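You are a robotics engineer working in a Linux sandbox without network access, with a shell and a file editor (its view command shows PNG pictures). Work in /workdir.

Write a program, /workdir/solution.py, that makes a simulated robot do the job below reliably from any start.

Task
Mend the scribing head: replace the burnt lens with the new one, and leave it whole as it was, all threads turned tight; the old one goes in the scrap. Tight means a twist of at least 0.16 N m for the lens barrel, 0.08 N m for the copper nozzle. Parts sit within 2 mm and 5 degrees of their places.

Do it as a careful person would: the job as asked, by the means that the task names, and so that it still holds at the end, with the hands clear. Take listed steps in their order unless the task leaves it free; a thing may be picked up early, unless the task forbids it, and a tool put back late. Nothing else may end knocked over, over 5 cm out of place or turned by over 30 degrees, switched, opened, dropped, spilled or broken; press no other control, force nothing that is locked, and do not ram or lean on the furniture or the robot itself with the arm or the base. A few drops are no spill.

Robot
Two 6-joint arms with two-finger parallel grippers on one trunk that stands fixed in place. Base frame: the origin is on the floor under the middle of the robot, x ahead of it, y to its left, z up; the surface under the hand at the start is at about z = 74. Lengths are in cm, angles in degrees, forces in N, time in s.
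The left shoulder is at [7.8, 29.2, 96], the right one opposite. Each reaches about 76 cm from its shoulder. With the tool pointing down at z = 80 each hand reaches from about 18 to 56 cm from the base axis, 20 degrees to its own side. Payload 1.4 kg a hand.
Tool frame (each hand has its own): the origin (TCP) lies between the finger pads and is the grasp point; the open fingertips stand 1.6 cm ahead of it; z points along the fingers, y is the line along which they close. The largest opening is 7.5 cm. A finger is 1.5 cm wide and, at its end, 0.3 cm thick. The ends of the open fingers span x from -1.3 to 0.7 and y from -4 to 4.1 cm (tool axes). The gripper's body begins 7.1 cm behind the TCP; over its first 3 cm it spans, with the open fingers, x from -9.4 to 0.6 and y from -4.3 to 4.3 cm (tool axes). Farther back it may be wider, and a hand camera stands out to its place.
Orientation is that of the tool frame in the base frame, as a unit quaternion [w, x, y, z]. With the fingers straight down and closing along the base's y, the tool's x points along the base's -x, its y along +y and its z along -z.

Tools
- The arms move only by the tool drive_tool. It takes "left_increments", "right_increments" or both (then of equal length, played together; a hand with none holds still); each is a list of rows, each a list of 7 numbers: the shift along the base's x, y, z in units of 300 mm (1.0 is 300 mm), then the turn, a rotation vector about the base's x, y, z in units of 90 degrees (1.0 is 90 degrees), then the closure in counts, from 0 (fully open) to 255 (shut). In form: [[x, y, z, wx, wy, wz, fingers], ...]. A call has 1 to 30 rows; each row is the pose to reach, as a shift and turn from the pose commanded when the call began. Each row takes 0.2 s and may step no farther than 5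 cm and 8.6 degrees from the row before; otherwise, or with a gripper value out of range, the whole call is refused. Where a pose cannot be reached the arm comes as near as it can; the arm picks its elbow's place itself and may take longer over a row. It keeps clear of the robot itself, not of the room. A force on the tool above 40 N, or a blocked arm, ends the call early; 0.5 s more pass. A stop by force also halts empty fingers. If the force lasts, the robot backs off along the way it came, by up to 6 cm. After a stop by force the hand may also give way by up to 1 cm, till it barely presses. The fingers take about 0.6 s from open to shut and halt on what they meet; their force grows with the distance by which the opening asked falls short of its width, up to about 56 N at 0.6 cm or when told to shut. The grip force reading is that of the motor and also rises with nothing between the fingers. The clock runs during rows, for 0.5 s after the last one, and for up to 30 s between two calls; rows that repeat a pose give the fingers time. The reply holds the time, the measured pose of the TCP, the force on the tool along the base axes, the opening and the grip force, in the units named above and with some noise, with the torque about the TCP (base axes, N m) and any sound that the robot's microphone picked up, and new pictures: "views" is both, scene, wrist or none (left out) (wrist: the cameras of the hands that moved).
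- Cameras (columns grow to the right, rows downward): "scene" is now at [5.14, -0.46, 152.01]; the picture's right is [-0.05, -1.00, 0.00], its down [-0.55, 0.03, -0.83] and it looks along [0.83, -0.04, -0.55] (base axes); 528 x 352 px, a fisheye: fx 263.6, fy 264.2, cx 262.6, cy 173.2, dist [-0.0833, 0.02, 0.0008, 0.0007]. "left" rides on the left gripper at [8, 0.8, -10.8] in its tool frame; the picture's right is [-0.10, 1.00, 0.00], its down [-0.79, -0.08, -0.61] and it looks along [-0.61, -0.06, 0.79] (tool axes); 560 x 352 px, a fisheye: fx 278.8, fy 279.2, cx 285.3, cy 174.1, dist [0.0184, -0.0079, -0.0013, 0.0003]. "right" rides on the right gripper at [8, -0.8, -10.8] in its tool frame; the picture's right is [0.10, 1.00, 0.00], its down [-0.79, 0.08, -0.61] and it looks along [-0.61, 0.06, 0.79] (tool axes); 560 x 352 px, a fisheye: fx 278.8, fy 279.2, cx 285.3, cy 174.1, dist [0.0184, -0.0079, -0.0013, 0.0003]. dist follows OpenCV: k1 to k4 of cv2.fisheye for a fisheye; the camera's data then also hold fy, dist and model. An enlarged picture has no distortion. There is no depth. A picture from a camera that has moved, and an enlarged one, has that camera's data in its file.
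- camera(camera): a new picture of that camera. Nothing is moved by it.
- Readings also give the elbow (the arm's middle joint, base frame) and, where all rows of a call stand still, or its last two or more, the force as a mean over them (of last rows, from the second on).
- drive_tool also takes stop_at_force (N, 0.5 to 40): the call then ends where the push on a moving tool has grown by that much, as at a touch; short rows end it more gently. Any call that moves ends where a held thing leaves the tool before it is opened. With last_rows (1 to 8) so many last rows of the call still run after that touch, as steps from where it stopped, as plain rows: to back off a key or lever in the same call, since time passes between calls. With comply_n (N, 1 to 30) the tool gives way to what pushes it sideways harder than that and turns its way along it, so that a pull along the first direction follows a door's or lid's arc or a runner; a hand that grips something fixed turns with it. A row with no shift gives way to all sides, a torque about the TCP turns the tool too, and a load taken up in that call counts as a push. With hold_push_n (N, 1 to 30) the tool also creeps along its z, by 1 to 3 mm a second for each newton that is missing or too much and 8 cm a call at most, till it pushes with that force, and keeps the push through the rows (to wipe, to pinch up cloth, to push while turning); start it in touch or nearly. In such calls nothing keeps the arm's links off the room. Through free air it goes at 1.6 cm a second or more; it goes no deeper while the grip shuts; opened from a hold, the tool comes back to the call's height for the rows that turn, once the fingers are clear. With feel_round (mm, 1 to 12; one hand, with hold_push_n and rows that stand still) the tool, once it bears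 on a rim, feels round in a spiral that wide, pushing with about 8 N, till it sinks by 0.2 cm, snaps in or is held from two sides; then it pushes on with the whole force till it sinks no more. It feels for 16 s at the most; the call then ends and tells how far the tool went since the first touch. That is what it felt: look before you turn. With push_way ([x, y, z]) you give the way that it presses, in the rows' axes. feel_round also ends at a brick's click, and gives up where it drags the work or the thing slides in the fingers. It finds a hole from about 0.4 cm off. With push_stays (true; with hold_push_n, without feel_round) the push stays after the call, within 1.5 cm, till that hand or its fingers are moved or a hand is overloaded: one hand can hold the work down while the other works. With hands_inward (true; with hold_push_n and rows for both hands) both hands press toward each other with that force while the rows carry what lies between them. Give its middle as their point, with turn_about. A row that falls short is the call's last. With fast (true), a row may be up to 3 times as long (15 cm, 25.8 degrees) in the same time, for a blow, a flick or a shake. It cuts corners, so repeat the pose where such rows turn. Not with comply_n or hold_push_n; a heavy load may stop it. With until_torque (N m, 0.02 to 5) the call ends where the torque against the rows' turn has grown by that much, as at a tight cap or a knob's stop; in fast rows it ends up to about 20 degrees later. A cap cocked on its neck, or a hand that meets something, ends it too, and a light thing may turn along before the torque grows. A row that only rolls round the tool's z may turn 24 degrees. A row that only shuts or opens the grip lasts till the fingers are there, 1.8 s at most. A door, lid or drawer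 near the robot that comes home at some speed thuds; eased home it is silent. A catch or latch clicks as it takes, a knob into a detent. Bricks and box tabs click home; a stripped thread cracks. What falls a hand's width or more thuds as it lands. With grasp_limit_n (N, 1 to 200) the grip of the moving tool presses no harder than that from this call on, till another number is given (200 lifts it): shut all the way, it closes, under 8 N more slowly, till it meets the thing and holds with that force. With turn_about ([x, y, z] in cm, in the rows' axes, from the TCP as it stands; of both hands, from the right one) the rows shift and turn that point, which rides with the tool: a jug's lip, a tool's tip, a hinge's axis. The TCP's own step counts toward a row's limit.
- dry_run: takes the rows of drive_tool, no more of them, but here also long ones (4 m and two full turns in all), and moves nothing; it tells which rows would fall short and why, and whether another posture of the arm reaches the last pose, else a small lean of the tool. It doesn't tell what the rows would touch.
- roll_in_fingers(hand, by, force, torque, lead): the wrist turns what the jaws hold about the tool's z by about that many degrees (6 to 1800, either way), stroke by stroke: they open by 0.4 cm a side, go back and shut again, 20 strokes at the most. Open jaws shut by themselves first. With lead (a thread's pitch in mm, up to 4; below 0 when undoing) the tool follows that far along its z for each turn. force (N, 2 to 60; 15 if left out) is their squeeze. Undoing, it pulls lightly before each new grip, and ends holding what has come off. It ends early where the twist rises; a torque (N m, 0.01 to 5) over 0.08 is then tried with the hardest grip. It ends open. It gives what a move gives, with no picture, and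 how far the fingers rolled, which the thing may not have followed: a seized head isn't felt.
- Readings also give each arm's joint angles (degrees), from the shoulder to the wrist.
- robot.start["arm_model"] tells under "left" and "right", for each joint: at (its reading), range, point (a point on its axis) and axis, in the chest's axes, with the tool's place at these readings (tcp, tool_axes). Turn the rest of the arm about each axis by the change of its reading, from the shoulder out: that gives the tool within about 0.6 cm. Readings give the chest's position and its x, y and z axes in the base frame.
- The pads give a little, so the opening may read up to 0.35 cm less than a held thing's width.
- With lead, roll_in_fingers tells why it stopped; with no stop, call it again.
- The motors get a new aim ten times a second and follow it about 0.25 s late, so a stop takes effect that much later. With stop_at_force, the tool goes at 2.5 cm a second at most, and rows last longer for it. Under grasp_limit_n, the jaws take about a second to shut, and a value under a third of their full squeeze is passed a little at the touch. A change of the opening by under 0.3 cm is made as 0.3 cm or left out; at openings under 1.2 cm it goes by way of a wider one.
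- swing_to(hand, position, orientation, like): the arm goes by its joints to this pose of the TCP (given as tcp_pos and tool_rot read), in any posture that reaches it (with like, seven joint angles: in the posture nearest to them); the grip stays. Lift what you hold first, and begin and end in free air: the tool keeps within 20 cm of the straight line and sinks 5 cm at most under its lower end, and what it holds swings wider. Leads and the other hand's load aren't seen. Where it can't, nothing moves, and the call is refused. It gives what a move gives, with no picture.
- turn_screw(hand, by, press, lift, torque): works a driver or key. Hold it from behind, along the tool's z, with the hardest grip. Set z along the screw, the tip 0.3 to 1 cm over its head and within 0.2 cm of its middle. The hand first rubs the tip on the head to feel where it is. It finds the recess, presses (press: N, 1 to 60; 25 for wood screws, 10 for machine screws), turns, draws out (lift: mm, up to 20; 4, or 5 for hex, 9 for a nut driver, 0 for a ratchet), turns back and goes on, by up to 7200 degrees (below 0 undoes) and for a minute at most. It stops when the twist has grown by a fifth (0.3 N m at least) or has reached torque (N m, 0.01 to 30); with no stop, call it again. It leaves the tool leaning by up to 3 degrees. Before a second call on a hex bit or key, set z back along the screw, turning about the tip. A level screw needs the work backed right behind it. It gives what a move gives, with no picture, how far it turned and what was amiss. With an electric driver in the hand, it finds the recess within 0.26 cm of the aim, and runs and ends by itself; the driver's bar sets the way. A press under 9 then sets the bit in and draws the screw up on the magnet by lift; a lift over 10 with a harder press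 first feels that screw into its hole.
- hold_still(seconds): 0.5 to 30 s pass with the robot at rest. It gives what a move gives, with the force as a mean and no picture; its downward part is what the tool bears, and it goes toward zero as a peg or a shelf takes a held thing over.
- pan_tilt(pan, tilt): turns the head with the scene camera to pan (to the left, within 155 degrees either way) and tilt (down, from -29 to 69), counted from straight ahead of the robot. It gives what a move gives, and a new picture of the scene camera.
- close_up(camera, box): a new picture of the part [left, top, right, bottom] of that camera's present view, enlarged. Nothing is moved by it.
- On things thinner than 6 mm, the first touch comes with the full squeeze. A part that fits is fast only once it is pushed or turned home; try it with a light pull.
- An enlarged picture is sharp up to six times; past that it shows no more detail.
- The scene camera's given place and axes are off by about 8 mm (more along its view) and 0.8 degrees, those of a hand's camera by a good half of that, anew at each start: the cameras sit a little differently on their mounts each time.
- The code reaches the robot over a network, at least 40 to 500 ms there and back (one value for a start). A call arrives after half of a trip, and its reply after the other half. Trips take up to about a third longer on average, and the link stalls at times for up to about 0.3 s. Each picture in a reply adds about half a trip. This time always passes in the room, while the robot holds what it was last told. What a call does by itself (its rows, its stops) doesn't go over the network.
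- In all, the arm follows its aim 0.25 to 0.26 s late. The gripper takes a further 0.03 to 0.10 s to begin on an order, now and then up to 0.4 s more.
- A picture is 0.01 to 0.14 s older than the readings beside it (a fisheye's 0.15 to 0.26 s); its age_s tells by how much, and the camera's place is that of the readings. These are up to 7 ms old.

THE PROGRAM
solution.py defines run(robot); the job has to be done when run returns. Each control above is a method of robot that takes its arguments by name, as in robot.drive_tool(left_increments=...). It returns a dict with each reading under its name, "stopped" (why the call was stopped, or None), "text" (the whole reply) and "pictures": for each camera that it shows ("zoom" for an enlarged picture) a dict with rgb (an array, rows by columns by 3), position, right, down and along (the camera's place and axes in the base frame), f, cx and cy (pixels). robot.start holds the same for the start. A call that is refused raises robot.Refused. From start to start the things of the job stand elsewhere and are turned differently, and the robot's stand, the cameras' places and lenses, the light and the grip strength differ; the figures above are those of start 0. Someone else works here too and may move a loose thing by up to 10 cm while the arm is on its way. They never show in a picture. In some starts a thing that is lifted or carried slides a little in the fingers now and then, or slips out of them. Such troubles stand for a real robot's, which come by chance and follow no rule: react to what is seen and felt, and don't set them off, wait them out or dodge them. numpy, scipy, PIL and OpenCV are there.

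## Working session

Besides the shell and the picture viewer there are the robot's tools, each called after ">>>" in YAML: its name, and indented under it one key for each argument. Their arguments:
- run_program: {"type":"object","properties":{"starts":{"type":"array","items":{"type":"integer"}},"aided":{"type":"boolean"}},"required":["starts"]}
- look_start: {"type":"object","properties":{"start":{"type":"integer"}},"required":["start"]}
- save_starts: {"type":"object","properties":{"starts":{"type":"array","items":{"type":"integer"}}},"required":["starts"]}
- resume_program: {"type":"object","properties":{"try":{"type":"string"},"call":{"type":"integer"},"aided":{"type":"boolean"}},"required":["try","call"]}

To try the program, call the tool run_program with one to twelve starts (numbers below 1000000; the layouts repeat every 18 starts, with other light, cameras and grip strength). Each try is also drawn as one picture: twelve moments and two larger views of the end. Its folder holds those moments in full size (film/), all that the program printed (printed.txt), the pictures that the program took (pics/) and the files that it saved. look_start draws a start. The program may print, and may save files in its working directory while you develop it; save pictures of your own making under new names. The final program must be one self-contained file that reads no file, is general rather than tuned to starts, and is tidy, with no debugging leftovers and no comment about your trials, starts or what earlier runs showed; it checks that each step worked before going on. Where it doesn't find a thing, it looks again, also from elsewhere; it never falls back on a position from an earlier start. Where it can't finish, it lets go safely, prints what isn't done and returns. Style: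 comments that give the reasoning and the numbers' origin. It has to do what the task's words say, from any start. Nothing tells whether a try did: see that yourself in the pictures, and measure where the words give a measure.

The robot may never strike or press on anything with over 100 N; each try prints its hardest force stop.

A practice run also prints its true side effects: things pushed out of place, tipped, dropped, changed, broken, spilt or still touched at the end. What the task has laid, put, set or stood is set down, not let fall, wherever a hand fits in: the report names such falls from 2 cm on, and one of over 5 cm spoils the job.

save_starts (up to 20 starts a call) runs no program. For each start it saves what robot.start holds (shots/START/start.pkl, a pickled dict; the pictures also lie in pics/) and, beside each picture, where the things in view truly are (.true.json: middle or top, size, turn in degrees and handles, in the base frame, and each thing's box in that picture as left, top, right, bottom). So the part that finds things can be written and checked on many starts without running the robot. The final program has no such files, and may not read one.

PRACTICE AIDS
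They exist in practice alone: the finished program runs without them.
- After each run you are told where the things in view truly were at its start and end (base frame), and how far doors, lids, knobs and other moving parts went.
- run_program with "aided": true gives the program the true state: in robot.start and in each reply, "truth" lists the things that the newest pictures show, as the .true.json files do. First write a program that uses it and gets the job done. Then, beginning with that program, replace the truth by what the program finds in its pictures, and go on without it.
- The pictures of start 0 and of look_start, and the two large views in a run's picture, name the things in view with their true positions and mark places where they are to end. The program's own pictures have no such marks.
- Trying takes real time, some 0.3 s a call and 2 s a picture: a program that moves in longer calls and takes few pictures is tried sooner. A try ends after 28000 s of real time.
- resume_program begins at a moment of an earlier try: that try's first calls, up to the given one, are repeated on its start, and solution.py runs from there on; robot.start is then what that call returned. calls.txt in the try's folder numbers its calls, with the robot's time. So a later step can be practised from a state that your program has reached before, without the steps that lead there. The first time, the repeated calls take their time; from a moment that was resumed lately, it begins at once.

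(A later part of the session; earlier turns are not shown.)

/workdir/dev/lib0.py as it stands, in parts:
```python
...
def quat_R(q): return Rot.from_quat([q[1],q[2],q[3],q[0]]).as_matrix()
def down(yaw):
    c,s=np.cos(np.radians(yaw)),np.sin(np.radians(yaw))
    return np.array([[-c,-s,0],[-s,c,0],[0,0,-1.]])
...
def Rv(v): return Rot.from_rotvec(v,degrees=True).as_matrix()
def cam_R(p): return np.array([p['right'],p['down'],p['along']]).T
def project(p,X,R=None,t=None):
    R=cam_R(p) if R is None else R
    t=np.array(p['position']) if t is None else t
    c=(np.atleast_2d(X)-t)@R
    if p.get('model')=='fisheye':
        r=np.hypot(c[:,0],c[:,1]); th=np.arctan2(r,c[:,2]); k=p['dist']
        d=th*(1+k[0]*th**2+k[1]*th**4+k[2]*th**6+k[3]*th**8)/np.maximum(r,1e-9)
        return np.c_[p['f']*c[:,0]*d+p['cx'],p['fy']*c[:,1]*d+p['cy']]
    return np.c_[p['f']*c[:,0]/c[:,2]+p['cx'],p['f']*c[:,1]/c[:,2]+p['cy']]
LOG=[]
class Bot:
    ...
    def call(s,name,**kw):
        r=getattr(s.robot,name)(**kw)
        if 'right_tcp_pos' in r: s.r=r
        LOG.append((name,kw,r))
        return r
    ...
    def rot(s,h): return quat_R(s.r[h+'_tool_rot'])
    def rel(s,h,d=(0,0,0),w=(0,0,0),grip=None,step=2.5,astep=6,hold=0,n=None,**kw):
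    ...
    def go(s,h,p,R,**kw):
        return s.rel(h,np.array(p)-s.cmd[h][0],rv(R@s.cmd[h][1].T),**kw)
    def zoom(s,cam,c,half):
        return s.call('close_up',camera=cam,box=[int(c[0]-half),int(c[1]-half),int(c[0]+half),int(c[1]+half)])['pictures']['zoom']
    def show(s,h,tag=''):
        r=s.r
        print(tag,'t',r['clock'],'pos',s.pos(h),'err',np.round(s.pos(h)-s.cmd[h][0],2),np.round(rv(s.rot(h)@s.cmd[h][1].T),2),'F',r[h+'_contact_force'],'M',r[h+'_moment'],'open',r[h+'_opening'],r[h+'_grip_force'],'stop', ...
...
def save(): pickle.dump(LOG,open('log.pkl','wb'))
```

View /workdir/pics/m.png

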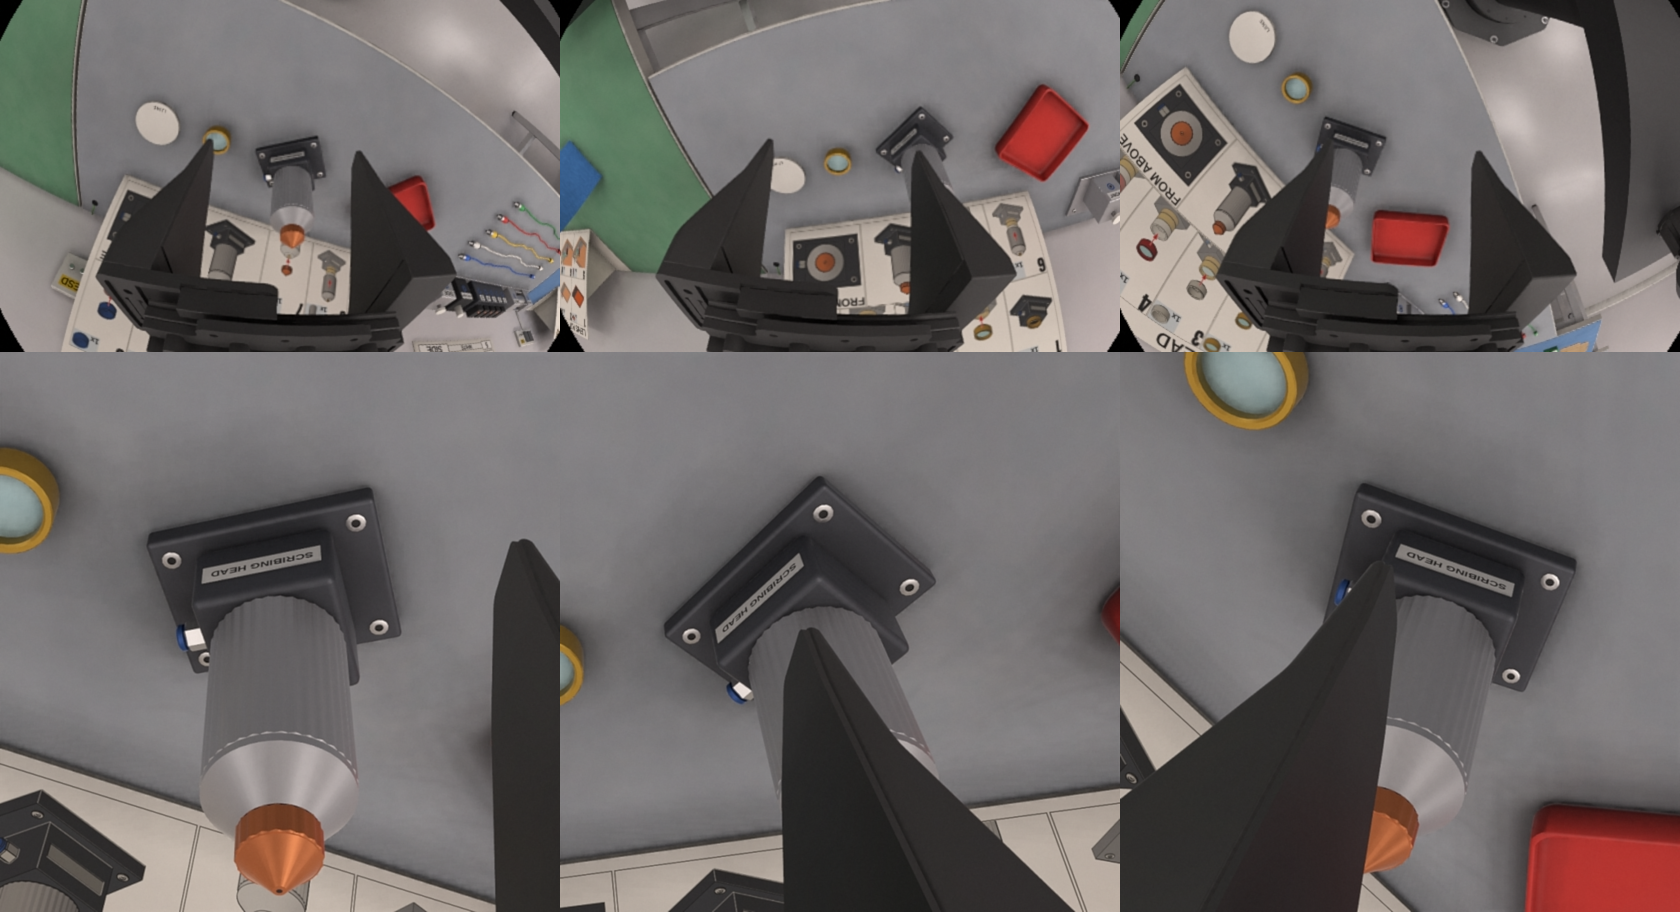

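```bash
cd /workdir; cat > dev/e2.py <<'EOF'
def tilted(yaw,tilt):
    R=down(yaw); return R@Rv([0,-tilt,0])
def run(robot):
    b=Bot(robot)
    H=np.array([40.4,-15.5,74.])
    r=b.call('pan_tilt',pan=-20,tilt=60)
    pic=r['pictures']['scene']
    b.zoom('scene',project(pic,H+[0,0,6])[0],44)
    b.zoom('scene',project(pic,[60,-12,88])[0],80)
    b.go('right',[28,-30,95],down(0)); b.show('right')
    for g in (0,60,130,190,255):
        b.rel('right',grip=g,hold=4,views='wrist'); b.show('right')
        b.zoom('right',[280,200],150)
        b.zoom('right',[230,160],46)
        b.zoom('right',[320,160],46)
    b.rel('right',grip=0,hold=3)
    b.zoom('scene',project(pic,[30,-30,105])[0],60)
    for p,yaw,tilt in [([0,0,93],23,0),([0,0,93],-30,0),([0,0,93],-80,0),([0,0,93],23,0),([0,0,93],70,0),([0,0,93],120,0),([0,0,93],70,0),([0,0,93],23,0),([0,0,93],23,25),([-5,-2,93],23,0),([-6,-2.5,84],23,0),([-6,-2.5,82],23,30)]:
        r=b.go('right',np.r_[H[:2],0]+p,tilted(yaw,tilt),hold=2); b.show('right'); print(r['text'].split('\n')[-6:-3], b.rot('right')[:,2])
        pic=b.call('camera',camera='right')['pictures']['right']
        c=project(pic,H+[0,0,4])[0]
        b.zoom('right',c,80)
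        b.zoom('scene',project(LOG[1][2]['pictures']['scene'],H+[0,0,26])[0],70)
    save()
EOF
cat dev/lib0.py dev/e2.py > solution.py
```

```text
(no output)
```

>>> run_program:
  starts: [2]

```text
start 2: the program crashed; ended at 22 s after 29 calls; force stops 0; side effects: none; picture: runs/004_start2/film.png
truly, at the start (base frame, cm): scribing head middle [40.4, -15.5, 76.6], turned -141.0 degrees; lens middle [36.5, -33.1, 74.9], turned 148.0 degrees; lens barrel middle [40.4, -15.5, 82.7], turned -141.0 degrees; copper nozzle middle [40.4, -15.5, 87.5], turned -141.0 degrees; scrap top [42.3, 2.1, 74.4], turned 108.0 degrees; red hose plug middle [35.3, 36.8, 74.7], turned -180.0 degrees; green hose plug middle [31.1, 38.3, 74.7], turned -180.0 degrees; yellow hose plug middle [39.5, 38.3, 74.7], turned -180.0 degrees; lens coaster middle [43.5, -26.0, 74.3], turned -90.0 degrees; white hose plug middle [43.7, 36.8, 74.7], turned -180.0 degrees; blue hose plug middle [47.9, 38.3, 74.7], turned -180.0 degrees; leaflet middle [60.5, -12.2, 88.3], turned -94.0 degrees; scrap tray middle [42.3, 2.1, 75.1], turned -72.0 degrees
truly, at the end (base frame, cm): scribing head middle [40.4, -15.5, 76.6], turned -141.0 degrees; lens middle [36.5, -33.1, 74.9], turned 148.0 degrees; lens barrel middle [40.4, -15.5, 82.7], turned -141.0 degrees; copper nozzle middle [40.4, -15.5, 87.5], turned -141.0 degrees; scrap top [42.3, 2.1, 74.4], turned 108.0 degrees; leaflet middle [60.5, -12.2, 88.3], turned -94.0 degrees; lens coaster middle [43.5, -26.0, 74.3], turned -90.0 degrees; scrap tray middle [42.3, 2.1, 75.1], turned -72.0 degrees; red hose plug middle [35.3, 36.8, 74.7], turned -180.0 degrees; green hose plug middle [31.1, 38.3, 74.7],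 turned -180.0 degrees; yellow hose plug middle [39.5, 38.3, 74.7], turned -180.0 degrees; white hose plug middle [43.7, 36.8, 74.7], turned -180.0 degrees; blue hose plug middle [47.9, 38.3, 74.7], turned -180.0 degrees
 t 3.2 pos [ 27.9  -29.9   95.01] err [-0.1   0.1   0.01] [ 0.11  0.   -0.23] F [2.3, 0.6, 0.9] M [0.01, 0.04, 0.01] open 7.49 0.1 stop None
 t 4.9 pos [ 27.89 -29.89  95.  ] err [-0.11  0.11  0.  ] [-0.    0.   -0.23] F [1.4, 0.4, 0.2] M [-0.01, 0.03, -0.03] open 7.49 0.0 stop None
 t 7.6 pos [ 27.88 -29.88  95.  ] err [-0.12  0.12  0.  ] [ 0.11  0.   -0.23] F [0.4, 0.2, -1.3] M [0.01, 0.03, 0.02] open 5.69 0.1 stop None
 t 10.3 pos [ 27.88 -29.95  95.  ] err [-0.12  0.05  0.  ] [0.11 0.   0.11] F [2.1, 0.6, 0.0] M [0.01, 0.01, -0.04] open 3.71 0.1 stop None
 t 13.0 pos [ 27.88 -29.95  95.  ] err [-0.12  0.05  0.  ] [0.11 0.   0.11] F [0.7, 0.3, -1.1] M [0.0, 0.03, 0.0] open 1.91 0.1 stop None
 t 15.7 pos [ 27.88 -29.95  95.  ] err [-0.12  0.05  0.  ] [0.11 0.   0.11] F [0.8, -0.2, 0.6] M [-0.01, 0.01, 0.01] open 0.0 43.8 stop None
 t 21.4 pos [ 40.38 -15.42  93.03] err [-0.02  0.08  0.03] [ 0.25 -0.07 -0.27] F [-0.1, -0.5, -0.1] M [0.01, -0.02, -0.01] open 7.45 0.0 stop None
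['right_joint angles: [22.8, 33.3, 0.0, 72.8, 73.8, 89.8, 0.2]', 'right_elbow: [21.21, -23.59, 118.08]', "right joints allow a turn about the tool's z of: [120.0, -120.0]"] [ 0.00117292  0.00431739 -0.99998999]
Traceback (most recent call last):
  File "solution.py", line 77, in run
    b.zoom('right',c,80)
    ~~~~~~^^^^^^^^^^^^^^
  File "solution.py", line 46, in zoom
    return s.call('close_up',camera=cam,box=[int(c[0]-half),int(c[1]-half),int(c[0]+half),int(c[1]+half)])['pictures']['zoom']
           ~~~~~~^^^^^^^^^^^^^^^^^^^^^^^^^^^^^^^^^^^^^^^^^^^^^^^^^^^^^^^^^^^^^^^^^^^^^^^^^^^^^^^^^^^^^^^^^
  File "solution.py", line 27, in call
    r=getattr(s.robot,name)(**kw)
Refused: -6 is not a number from 0 to 352
```

```bash
cd /workdir; python3 - <<'EOF'
s=open('dev/lib0.py').read()
s=s.replace("""    def zoom(s,cam,c,half):
""","""    def zoom(s,cam,c,half):
        c=[np.clip(c[0],half,(528 if cam=='scene' else 560)-half),np.clip(c[1],half,352-half)]
""")
open('dev/lib0.py','w').write(s)
EOF
cat dev/lib0.py dev/e2.py > solution.py
```

```text
(no output)
```

>>> run_program:
  starts: [2]
  aided: true

```text
start 2: the program ran to its end; ended at 60 s after 74 calls; force stops 0; side effects: none; picture: runs/005_start2/film.png
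truly, at the start (base frame, cm): scribing head middle [40.4, -15.5, 76.6], turned -141.0 degrees; lens middle [36.5, -33.1, 74.9], turned 148.0 degrees; lens barrel middle [40.4, -15.5, 82.7], turned -141.0 degrees; copper nozzle middle [40.4, -15.5, 87.5], turned -141.0 degrees; scrap top [42.3, 2.1, 74.4], turned 108.0 degrees; red hose plug middle [35.3, 36.8, 74.7], turned -180.0 degrees; green hose plug middle [31.1, 38.3, 74.7], turned -180.0 degrees; yellow hose plug middle [39.5, 38.3, 74.7], turned -180.0 degrees; lens coaster middle [43.5, -26.0, 74.3], turned -90.0 degrees; white hose plug middle [43.7, 36.8, 74.7], turned -180.0 degrees; blue hose plug middle [47.9, 38.3, 74.7], turned -180.0 degrees; leaflet middle [60.5, -12.2, 88.3], turned -94.0 degrees; scrap tray middle [42.3, 2.1, 75.1], turned -72.0 degrees
truly, at the end (base frame, cm): scribing head middle [40.4, -15.5, 76.6], turned -141.0 degrees; lens middle [36.5, -33.1, 74.9], turned 148.0 degrees; lens barrel middle [40.4, -15.5, 82.7], turned -141.0 degrees; copper nozzle middle [40.4, -15.5, 87.5], turned -141.0 degrees; scrap top [42.3, 2.1, 74.4], turned 108.0 degrees; lens coaster middle [43.5, -26.0, 74.3], turned -90.0 degrees; scrap tray middle [42.3, 2.1, 75.1], turned -72.0 degrees; leaflet middle [60.5, -12.2, 88.3], turned -94.0 degrees; red hose plug middle [35.3, 36.8, 74.7], turned -180.0 degrees; green hose plug middle [31.1, 38.3, 74.7], turned -180.0 degrees; yellow hose plug middle [39.5, 38.3, 74.7], turned -180.0 degrees; white hose plug middle [43.7, 36.8, 74.7], turned -180.0 degrees; blue hose plug middle [47.9, 38.3, 74.7], turned -180.0 degrees
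]
 t 41.5 pos [ 40.4  -15.51  92.9 ] err [ 0.   -0.01 -0.1 ] [ 0.06  0.1  -0.26] F [3.2, 0.6, -0.4] M [-0.03, 0.02, -0.07] open 7.45 0.0 stop None
['right_joint angles: [29.5, 22.6, 0.0, 89.0, 68.5, 89.9, -90.2]', 'right_elbow: [16.51, -24.0, 120.41]', "right joints allow a turn about the tool's z of: [220.0, -20.0]"] [-0.0017296   0.00100377 -0.999998  ]
 t 45.1 pos [ 40.46 -15.45  93.03] err [0.06 0.05 0.03] [-0.03 -0.16  0.21] F [-1.7, -1.1, -0.3] M [0.01, -0.01, 0.02] open 7.45 0.0 stop None
['right_joint angles: [27.5, 30.3, 0.0, 77.5, 72.2, 90.2, -42.7]', 'right_elbow: [19.64, -22.89, 118.81]', "right joints allow a turn about the tool's z of: [170.0, -70.0]"] [ 2.78669389e-03 -4.86121044e-04 -9.99995999e-01]
 t 48.5 pos [ 40.39 -15.5   93.04] err [-0.01  0.    0.04] [ 0.14 -0.09  0.32] F [-0.1, 0.3, 0.0] M [0.0, 0.02, -0.01] open 7.45 0.0 stop None
['right_joint angles: [22.9, 33.2, 0.0, 72.9, 73.8, 89.9, -0.5]', 'right_elbow: [21.09, -23.61, 118.11]', "right joints allow a turn about the tool's z of: [120.0, -120.0]"] [ 0.00155517  0.00236378 -0.999996  ]
 t 51.3 pos [ 40.38 -15.44  92.88] err [-0.02  0.06 -0.12] [-0.08  0.12  0.14] F [-1.3, -0.9, -1.7] M [0.01, -0.03, 0.03] open 7.45 0.0 stop None
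['right_joint angles: [22.9, 10.0, 0.0, 106.3, 38.9, 90.0, -0.1]', 'right_elbow: [12.08, -27.39, 122.01]', "right joints allow a turn about the tool's z of: [120.0, -120.0]"] [ 0.38675241  0.16490928 -0.90731885]
 t 54.1 pos [ 35.4  -17.49  93.08] err [0.   0.01 0.08] [ 0.07 -0.34  0.07] F [-1.9, -1.3, -0.8] M [0.0, 0.02, -0.03] open 7.45 0.1 stop None
['right_joint angles: [23.0, 20.4, 0.0, 91.5, 67.7, 90.1, -0.1]', 'right_elbow: [16.3, -25.61, 120.72]', "right joints allow a turn about the tool's z of: [120.0, -120.0]"] [ 0.0058776   0.00119951 -0.99998201]
 t 56.6 pos [ 34.22 -18.06  84.03] err [-0.18 -0.06  0.03] [ 0.07 -0.34 -0.04] F [-2.6, 0.1, 0.4] M [-0.01, -0.02, 0.01] open 7.45 0.1 stop None
['right_joint angles: [23.0, 24.0, 0.0, 108.2, 47.5, 90.1, -0.1]', 'right_elbow: [17.71, -25.0, 120.1]', "right joints allow a turn about the tool's z of: [120.0, -120.0]"] [ 0.00587994  0.00119399 -0.999982  ]
 t 59.4 pos [ 34.27 -18.03  81.97] err [-0.13 -0.03 -0.03] [-0.11  0.29 -0.07] F [2.4, 1.3, 0.3] M [-0.04, 0.02, 0.01] open 7.45 0.1 stop None
['right_joint angles: [23.0, 4.8, 0.0, 142.2, 3.2, 90.0, 0.1]', 'right_elbow: [9.91, -28.39, 122.29]', "right joints allow a turn about the tool's z of: [120.0, -120.0]"] [ 0.4561407   0.19311801 -0.86870081]
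```

```bash
cd /workdir; cat > dev/mont.py <<'EOF'
import sys
from PIL import Image, ImageDraw
def mont(ims,cols,out='/workdir/pics/m.png',size=None,labels=None):
    import numpy as np
    ims=[Image.open(i) if isinstance(i,str) else (Image.fromarray(i) if isinstance(i,np.ndarray) else i) for i in ims]
    if size: ims=[i.resize((size,int(i.height*size/i.width)),Image.LANCZOS) for i in ims]
    w=max(i.width for i in ims);h=max(i.height for i in ims)
    W=Image.new('RGB',(w*cols,h*((len(ims)+cols-1)//cols)))
    for k,i in enumerate(ims):
        W.paste(i,((k%cols)*w,(k//cols)*h))
        if labels: ImageDraw.Draw(W).text(((k%cols)*w+3,(k//cols)*h+3),str(labels[k]),fill=(255,255,0))
    W.save(out)
if __name__=='__main__':
    fs=sys.argv[3:]
    mont(fs,int(sys.argv[1]),size=int(sys.argv[2]) or None,labels=[f.split('/')[-1][:-4] for f in fs])
EOF
cd runs/005_start2/pics; ls *.png | tr '\n' ' '; python3 - <<'EOF'
import pickle,sys
sys.path.insert(0,'/workdir/dev')
from mont import mont
L=pickle.load(open('../log.pkl','rb'))
Z=[(i,r['pictures']['zoom']['rgb']) for i,(n,k,r) in enumerate(L) if n=='close_up' and k['camera']=='right']
mont([z for i,z in Z[15:]],4,'/workdir/pics/m0.png',420,[i for i,z in Z[15:]])
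mont([Z[k][1] for k in (0,1,2,6,7,8,12,13,14)],3,'/workdir/pics/m1.png',460)
Z=[(i,r['pictures']['zoom']['rgb']) for i,(n,k,r) in enumerate(L) if n=='close_up' and k['camera']=='scene']
mont([z for i,z in Z[:12]],4,'/workdir/pics/m2.png',400,[i for i,z in Z])
EOF
```

```text
000_left.png 000_right.png 000_scene.png 001_scene.png 002_zoom.png 003_zoom.png 005_right.png 006_zoom.png 007_zoom.png 008_zoom.png 009_right.png 011_zoom.png 012_zoom.png 013_zoom.png 014_right.png 015_zoom.png 016_zoom.png 017_zoom.png 018_right.png 020_zoom.png 021_zoom.png 022_zoom.png 023_right.png 024_zoom.png 025_zoom.png 026_zoom.png 029_zoom.png 031_right.png 032_zoom.png 033_zoom.png 036_right.png 037_zoom.png 038_zoom.png 040_right.png 041_zoom.png 042_zoom.png 045_right.png 046_zoom.png 047_zoom.png 049_right.png 050_zoom.png 051_zoom.png 054_right.png 055_zoom.png 056_zoom.png 058_right.png 059_zoom.png 060_zoom.png 063_right.png 064_zoom.png 065_zoom.png 067_right.png 068_zoom.png 069_zoom.png 072_right.png 073_zoom.png 074_zoom.png 076_right.png 077_zoom.png 078_zoom.png 081_right.png 082_zoom.png 083_zoom.png 
```

View /workdir/pics/m0.png

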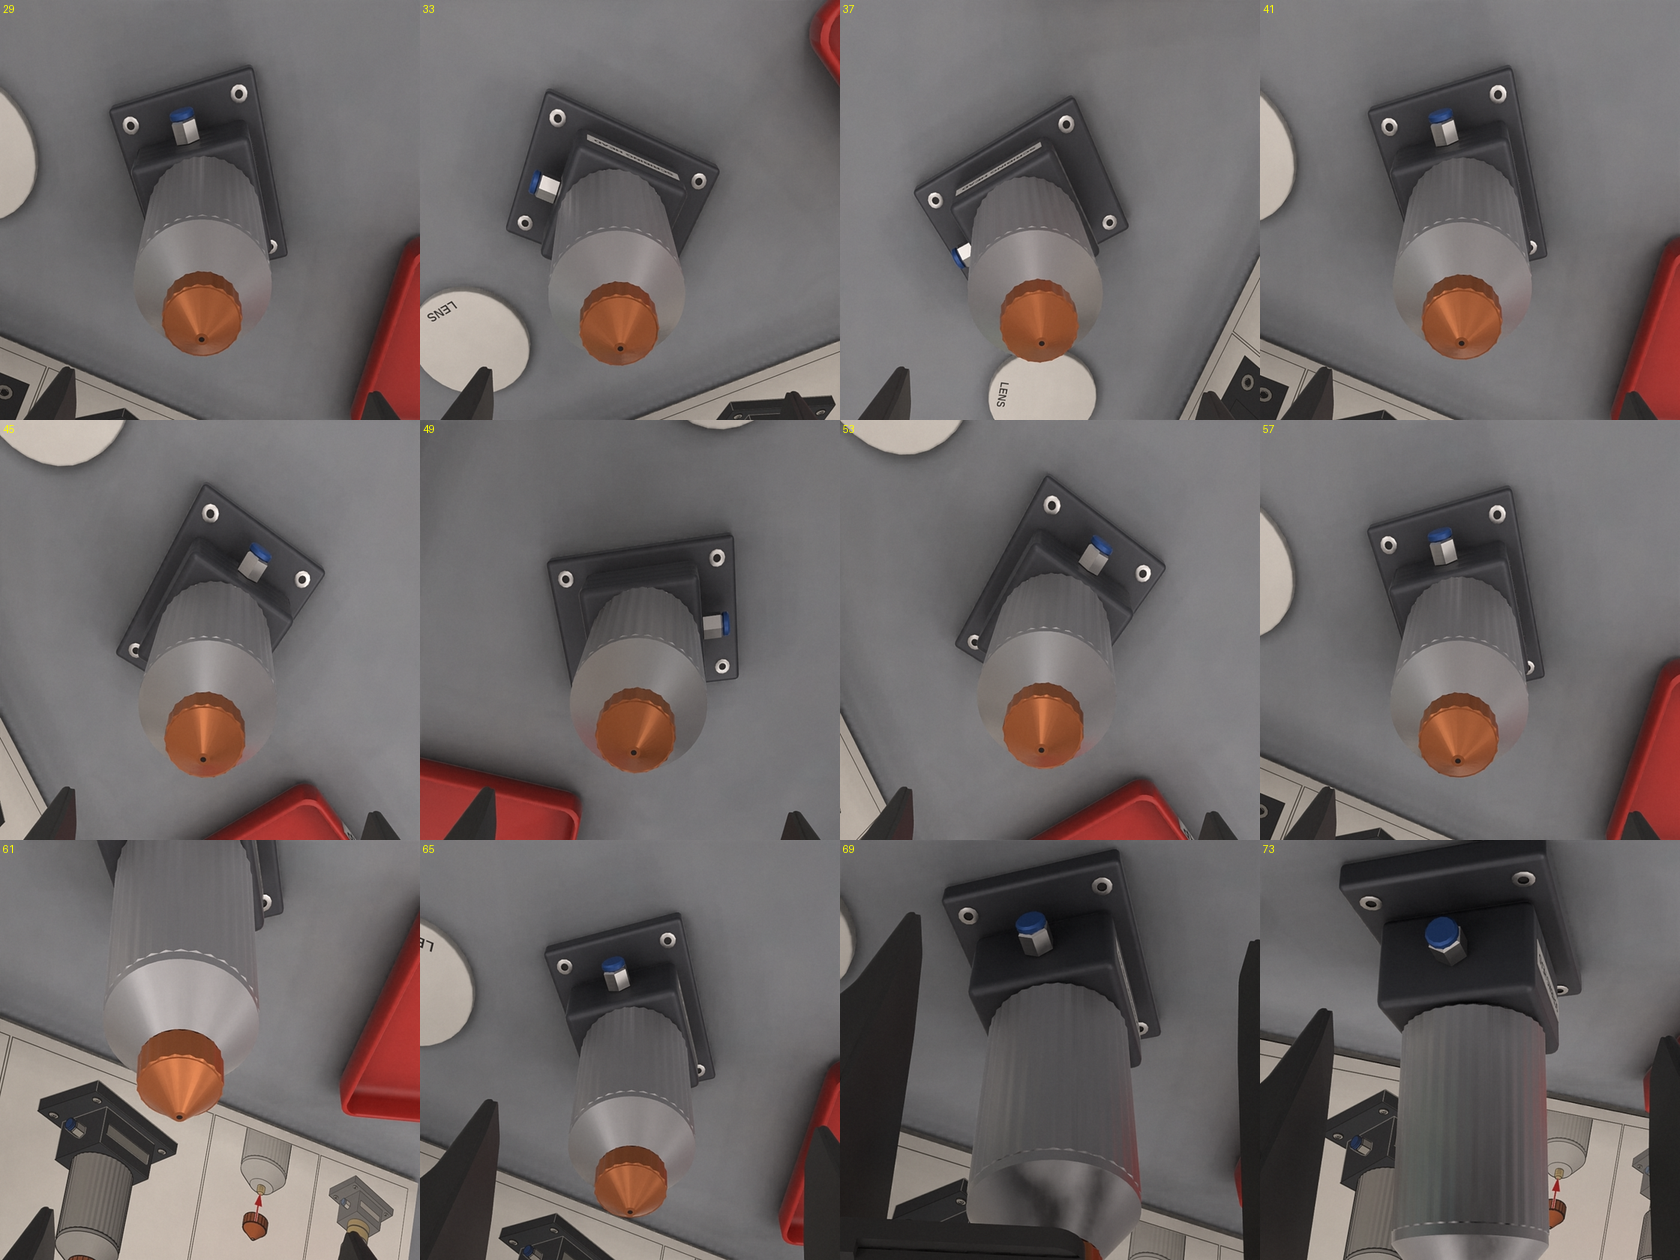

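View /workdir/pics/m1.png

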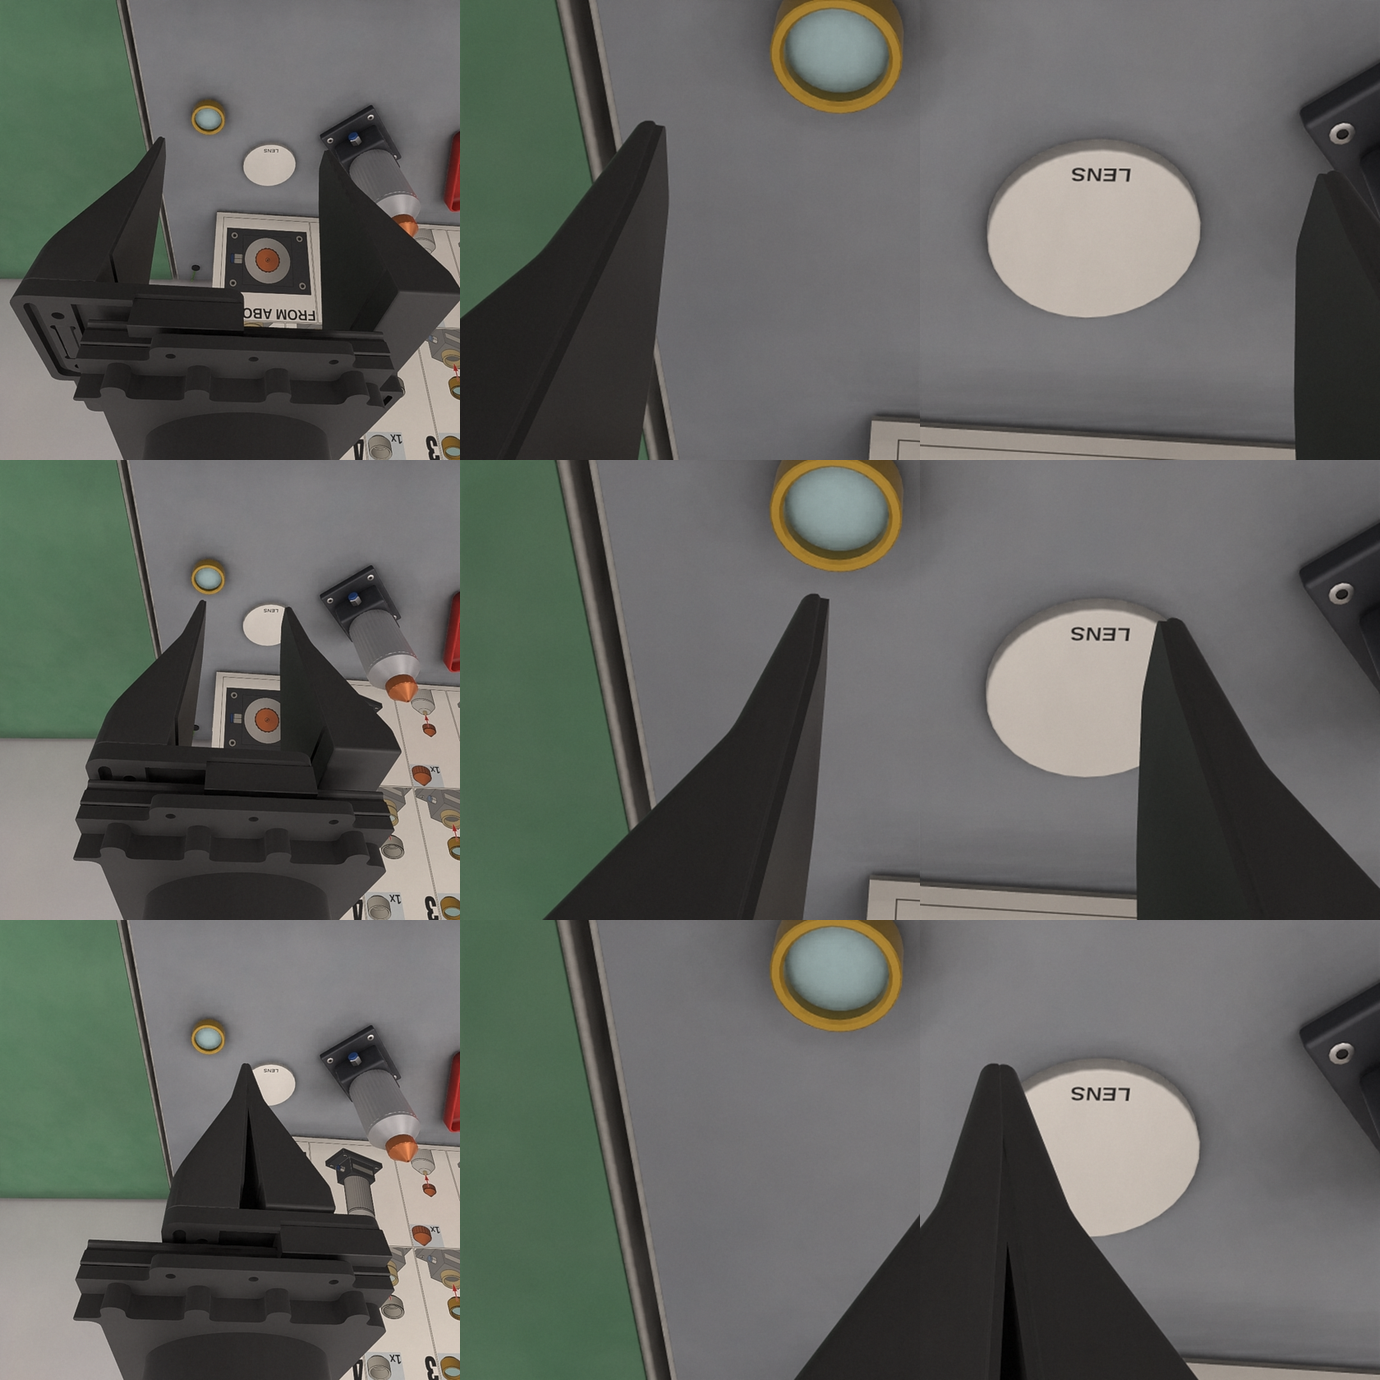

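View /workdir/pics/m2.png

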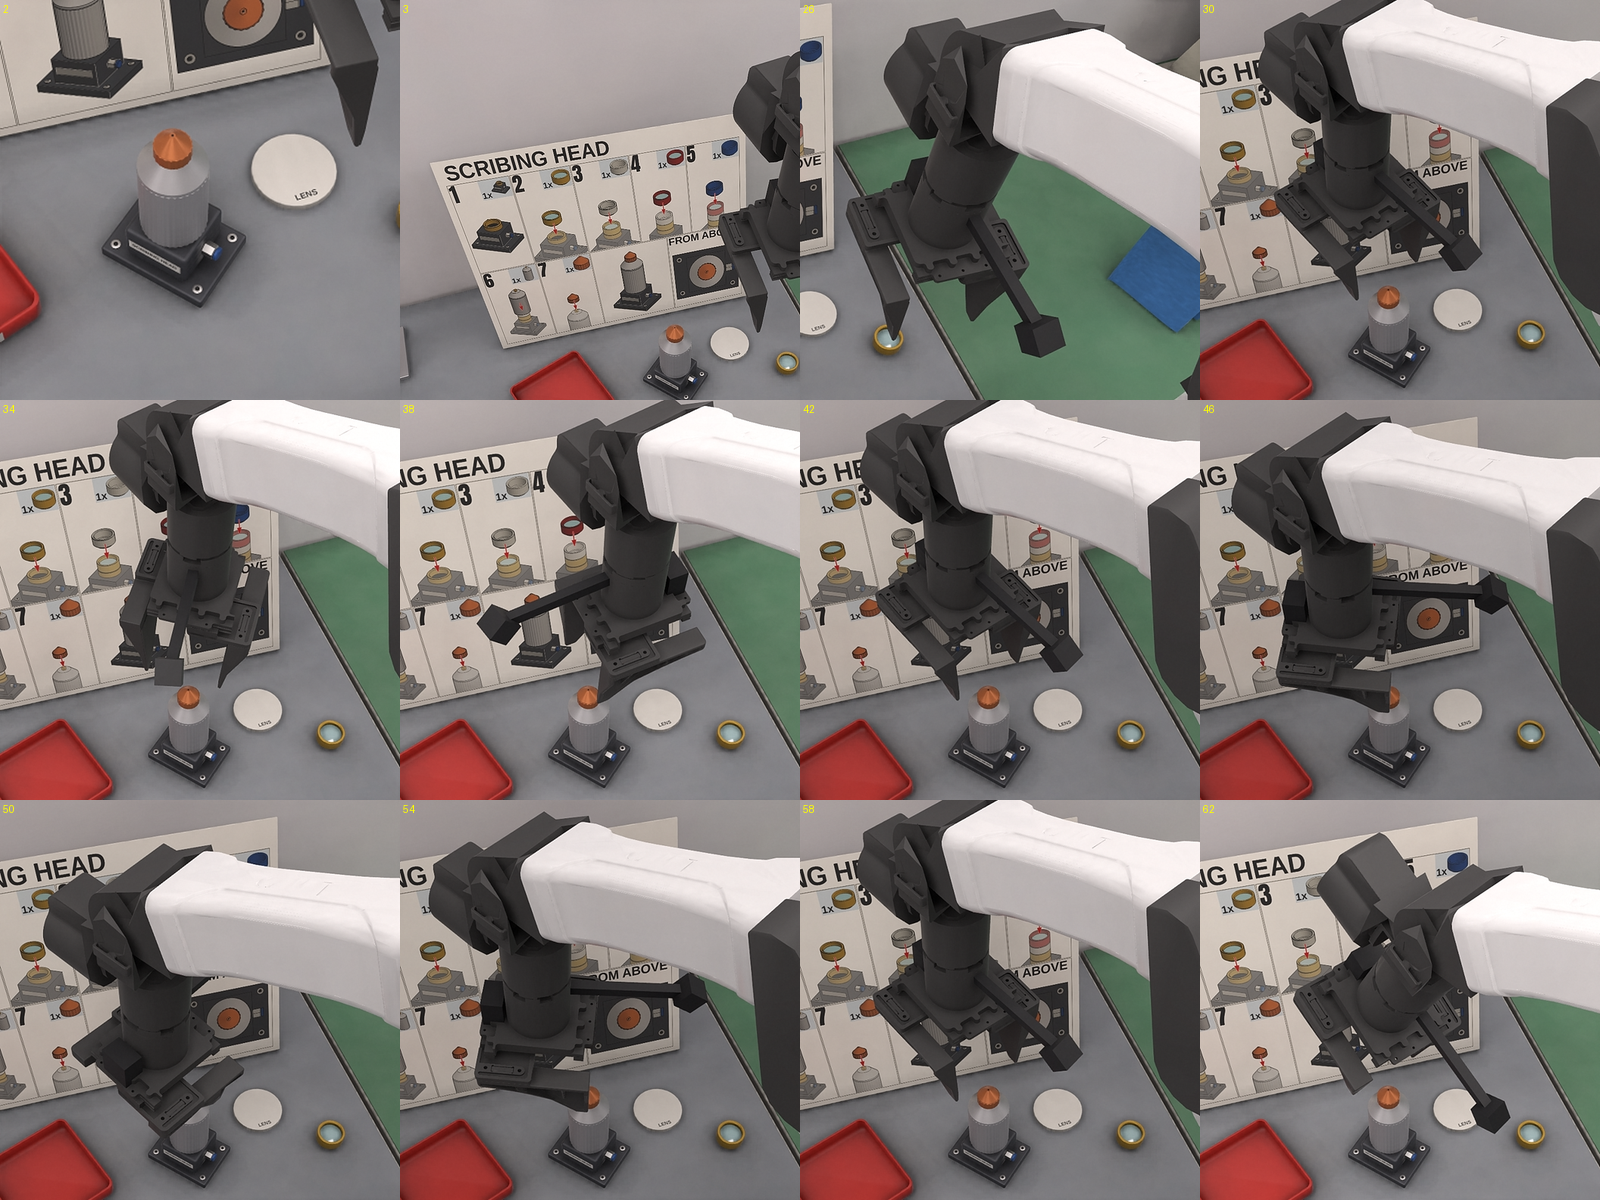

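```bash
cd /workdir; cat > dev/ba1.py <<'EOF'
import pickle,sys
sys.path.insert(0,'/workdir/dev')
from lib0 import *
from mont import mont
from scipy.optimize import least_squares
from scipy import ndimage as ndi
L=pickle.load(open('runs/005_start2/log.pkl','rb'))
Z=[(i,r['pictures']['zoom']) for i,(n,k,r) in enumerate(L) if n=='close_up' and k['camera']=='right'][15:]
# hand-picked (420 px montage coordinates): washers by index, bore
s=560/420
pts={29:{0:(130,125),1:(239,92),'n':(201,339)},33:{0:(524-420,223),1:(557-420,118),2:(699-420,181),'n':(200,348)},
37:{1:(935-840,200),2:(1066-840,124),3:(1109-840,222),'n':(202,343)},41:{0:(129,126),1:(238,93),'n':(202,343)},
45:{0:(210,93),1:(302,159),'n':(203,339)},49:{3:(146,159),0:(297,137),1:(302,246),'n':(213,332)},53:{0:(211,85),1:(303,153),'n':(201,330)},57:{0:(128,124),1:(237,94),'n':(198,341)},
65:{0:(144,126),1:(248,100),'n':(210,372)}}
W=np.array([[1,1],[1,-1],[-1,-1],[-1,1.]])
obs=[]
for i,p in Z:
    if i not in pts: continue
    g=p['rgb'].astype(float).mean(2)
    print(p['rgb'].shape,p['f'],p['cx'],p['cy'])
    for k,u in pts[i].items():
        u=np.array(u)*s
        G=ndi.gaussian_filter(g,2.5)-ndi.gaussian_filter(g,5)
        x,y=int(u[0]),int(u[1]); w=G[y-4:y+5,x-4:x+5]; j=np.unravel_index(w.argmin(),w.shape); y+=j[0]-4;x+=j[1]-4
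        dx=(G[y,x-1]-G[y,x+1])/2/(G[y,x-1]+G[y,x+1]-2*G[y,x]); dy=(G[y-1,x]-G[y+1,x])/2/(G[y-1,x]+G[y+1,x]-2*G[y,x])
        obs.append((i,k,np.array([x+dx,y+dy])))
P=dict(Z); ids=list(pts)
H=np.array([40.4,-15.5,74]); Ry=Rv([0,0,-141])
def res(v):
    a,b,h=v[:3]; out=[]
    for i,k,u in obs:
        j=ids.index(i); d=v[3+6*j:9+6*j]
        X=np.array([0,0,14.5]) if k=='n' else np.r_[W[k]*[a,b],h]
        out+=list(project(P[i],H+Ry@X,Rv(d[3:])@cam_R(P[i]),P[i]['position']+d[:3])[0]-u)
    out+=list(v[3:]*0.05)+[(a-3.4)*100,(b-2.4)*10,(h-1)*10]
    return np.array(out)
r=least_squares(res,np.r_[3.4,2.4,1,np.zeros(6*len(ids))])
print(r.x[:3],np.round(r.fun[:2*len(obs)],2))
for j,i in enumerate(ids):
    d=r.x[3+6*j:9+6*j]; rr=L[i-2][2]
    tcp=np.array(rr['right_tcp_pos']); cam=P[i]['position']
    print(i,np.round(d,2),'tcp err',np.round(cam+d[:3]+Rv(d[3:])@(tcp-cam)-tcp,2),rr['right_joint angles'])
EOF
python3 dev/ba1.py
```

```text
(560, 560, 3) 814.3 284.5 600.8
(560, 560, 3) 814.8 280.9 600.8
(560, 560, 3) 814.3 277.1 600.8
(560, 560, 3) 814.8 280.9 600.8
(560, 560, 3) 814.3 284.5 600.8
(560, 560, 3) 814.3 284.5 600.8
(560, 560, 3) 814.8 280.9 600.8
(560, 560, 3) 814.3 284.5 600.8
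(560, 560, 3) 878.6 303.2 466.2
[3.39989852 2.39885355 0.99758173] [-0.   -0.    0.    0.    0.   -0.   -0.09 -0.04  0.05  0.09  0.05 -0.05
 -0.   -0.   -0.05 -0.01  0.03  0.07  0.03 -0.06 -0.   -0.   -0.   -0.
  0.    0.    0.   -0.    0.   -0.   -0.    0.    0.   -0.    0.02 -0.07
 -0.11  0.02  0.09  0.04  0.01  0.    0.   -0.   -0.    0.    0.   -0.
 -0.   -0.    0.    0.    0.   -0.   -0.01 -0.    0.01  0.    0.   -0.  ]
29 [-1.36  0.24  0.51  1.23 -2.11 -4.07] tcp err [-0.72 -0.06  0.85] [23.0, 33.4, 0.0, 72.5, 74.0, 90.0, -0.1]
33 [-0.91  0.65  0.7   1.6  -2.75 -3.76] tcp err [-0.62  0.46  0.96] [17.9, 29.6, 0.0, 78.7, 72.0, 89.9, 47.7]
37 [-0.38  0.52  1.31  1.54 -3.6  -3.8 ] tcp err [-0.21  0.65  1.26] [16.2, 21.3, 0.0, 90.6, 68.1, 90.1, 95.9]
41 [-1.35  0.27  0.46  1.24 -2.12 -4.11] tcp err [-0.7  -0.03  0.81] [22.9, 33.1, 0.0, 73.3, 73.4, 90.0, 0.1]
45 [-1.45 -0.29  0.73  0.82 -2.19 -3.94] tcp err [-0.53 -0.31  0.93] [27.4, 30.4, 0.0, 77.6, 72.3, 90.0, -42.2]
49 [-1.08 -0.7   1.33  0.61 -2.77 -4.04] tcp err [-0.09 -0.3   1.2 ] [29.5, 22.6, 0.0, 89.0, 68.5, 89.9, -90.2]
53 [-1.45 -0.17  0.71  0.89 -2.21 -3.7 ] tcp err [-0.55 -0.17  0.92] [27.5, 30.3, 0.0, 77.5, 72.2, 90.2, -42.7]
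57 [-1.4   0.37  0.48  1.25 -2.12 -3.8 ] tcp err [-0.77  0.11  0.83] [22.9, 33.2, 0.0, 72.9, 73.8, 89.9, -0.5]
65 [-1.14  0.33  0.61  1.14 -1.81 -3.89] tcp err [-0.56  0.04  0.92] [23.0, 20.4, 0.0, 91.5, 67.7, 90.1, -0.1]
```

```bash
cd /workdir; cat > dev/fing1.py <<'EOF'
import pickle,sys
sys.path.insert(0,'/workdir/dev')
from lib0 import *
from mont import mont
from scipy.optimize import least_squares
from scipy import ndimage as ndi
L=pickle.load(open('runs/005_start2/log.pkl','rb'))
Z=[(i,r['pictures']['zoom']) for i,(n,k,r) in enumerate(L) if n=='close_up' and k['camera']=='right'][:15]
def toolcam(p,r):
    R=quat_R(r['right_tool_rot']); return R.T@cam_R(p), R.T@(p['position']-np.array(r['right_tcp_pos']))
rays=[]
for k in range(5):
    r=L[Z[3*k][0]-1][2]
    for j,sg in ((1,-1),(2,1)):
        p=Z[3*k+j][1]; g=ndi.gaussian_filter(p['rgb'].astype(float).mean(2),1)
        m=ndi.binary_opening(g<62,iterations=2); lab,n=ndi.label(m)
        ids=np.unique(lab[-1]); 
        best=max([i for i in ids if i],key=lambda i:(lab==i).sum())
        ys,xs=np.nonzero(lab==best); t=ys.min(); u=xs[ys<t+8].mean()
        Rc,tc=toolcam(p,r); d=Rc@np.array([(u-p['cx'])/p['f'],(t-p['cy'])/p['f'],1]); d/=np.linalg.norm(d)
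        print(k,j,r['right_opening'],u,t,np.round(tc,2),np.round(d/d[2],4))
        rays.append((k,j,sg,r['right_opening'],d,tc))
use=[x for x in rays if (x[0],x[1]) in ((1,1),(2,1),(1,2),(2,2),(3,1))]
def res(v):
    o=[]
    for k,j,sg,op,d,tc in use:
        X=v[:3]+[0,sg*(op/2+v[3]),0]-tc; o+=list(np.cross(X,d))
    return o
s=least_squares(res,[0,0,1.6,0.1]); print(s.x,np.round(s.fun,3))
off=s.x[:3]-[0,0,1.6]
# rectify the right finger's inner face (plane y=+op/2), and left
out=[]
for k,sg in((1,1),(0,1),(0,-1)):
    p=Z[3*k][1]; r=L[Z[3*k][0]-1][2]; Rc,tc=toolcam(p,r); tc=tc-off
    xs=np.arange(-8,3,0.02); zs=np.arange(-8,3,0.02); X,Zz=np.meshgrid(xs,zs)
    P=np.c_[X.ravel(),np.full(X.size,sg*r['right_opening']/2),Zz.ravel()]
    uv=project(p,P,Rc,tc).reshape(*X.shape,2).astype(np.float32)
    im=cv2.remap(p['rgb'],uv[...,0],uv[...,1],cv2.INTER_LINEAR); im=(np.clip(im/110.,0,1)*255).astype(np.uint8)
    im[::50]=(255,0,0); im[:,::50]=(255,0,0); im[400]=(0,255,0); im[:,400]=(0,255,0)
    out.append(im)
mont(out,3)
EOF
python3 dev/fing1.py
```

```text
0 1 7.49 145.69230769230768 0 [  7.92  -0.8  -10.6 ] [-0.49   -0.2673  1.    ]
0 2 7.49 553.5974025974026 74 [  7.92  -0.8  -10.6 ] [-0.4894  0.382   1.    ]
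1 1 5.69 146.12962962962962 0 [  7.91  -0.77 -10.6 ] [-0.4896 -0.269   1.    ]
1 2 5.69 409.26666666666665 201 [  7.91  -0.77 -10.6 ] [-0.5976  0.3046  1.    ]
2 1 3.71 145.625 0 [  7.89  -0.79 -10.6 ] [-0.4905 -0.269   1.    ]
2 2 3.71 305.7875 192 [  7.89  -0.79 -10.6 ] [-0.598   0.2298  1.    ]
3 1 1.91 145.64814814814815 0 [  7.89  -0.79 -10.61] [-0.4905 -0.269   1.    ]
3 2 1.91 212.2012195121951 186 [  7.89  -0.79 -10.61] [-0.5994  0.1624  1.    ]
4 1 0.0 556.0909090909091 363 [  7.89  -0.79 -10.61] [-0.773   0.0296  1.    ]
4 2 0.0 94.1201923076923 175 [  7.89  -0.79 -10.61] [-0.5983  0.0774  1.    ]
[ 6.5170503  -1.02917626 -8.01067562 -1.42229409] [-0.859  0.106 -0.392  0.311 -0.132  0.226  0.021  0.089  0.034 -0.339
 -0.148 -0.169  0.809  0.085  0.419]
```

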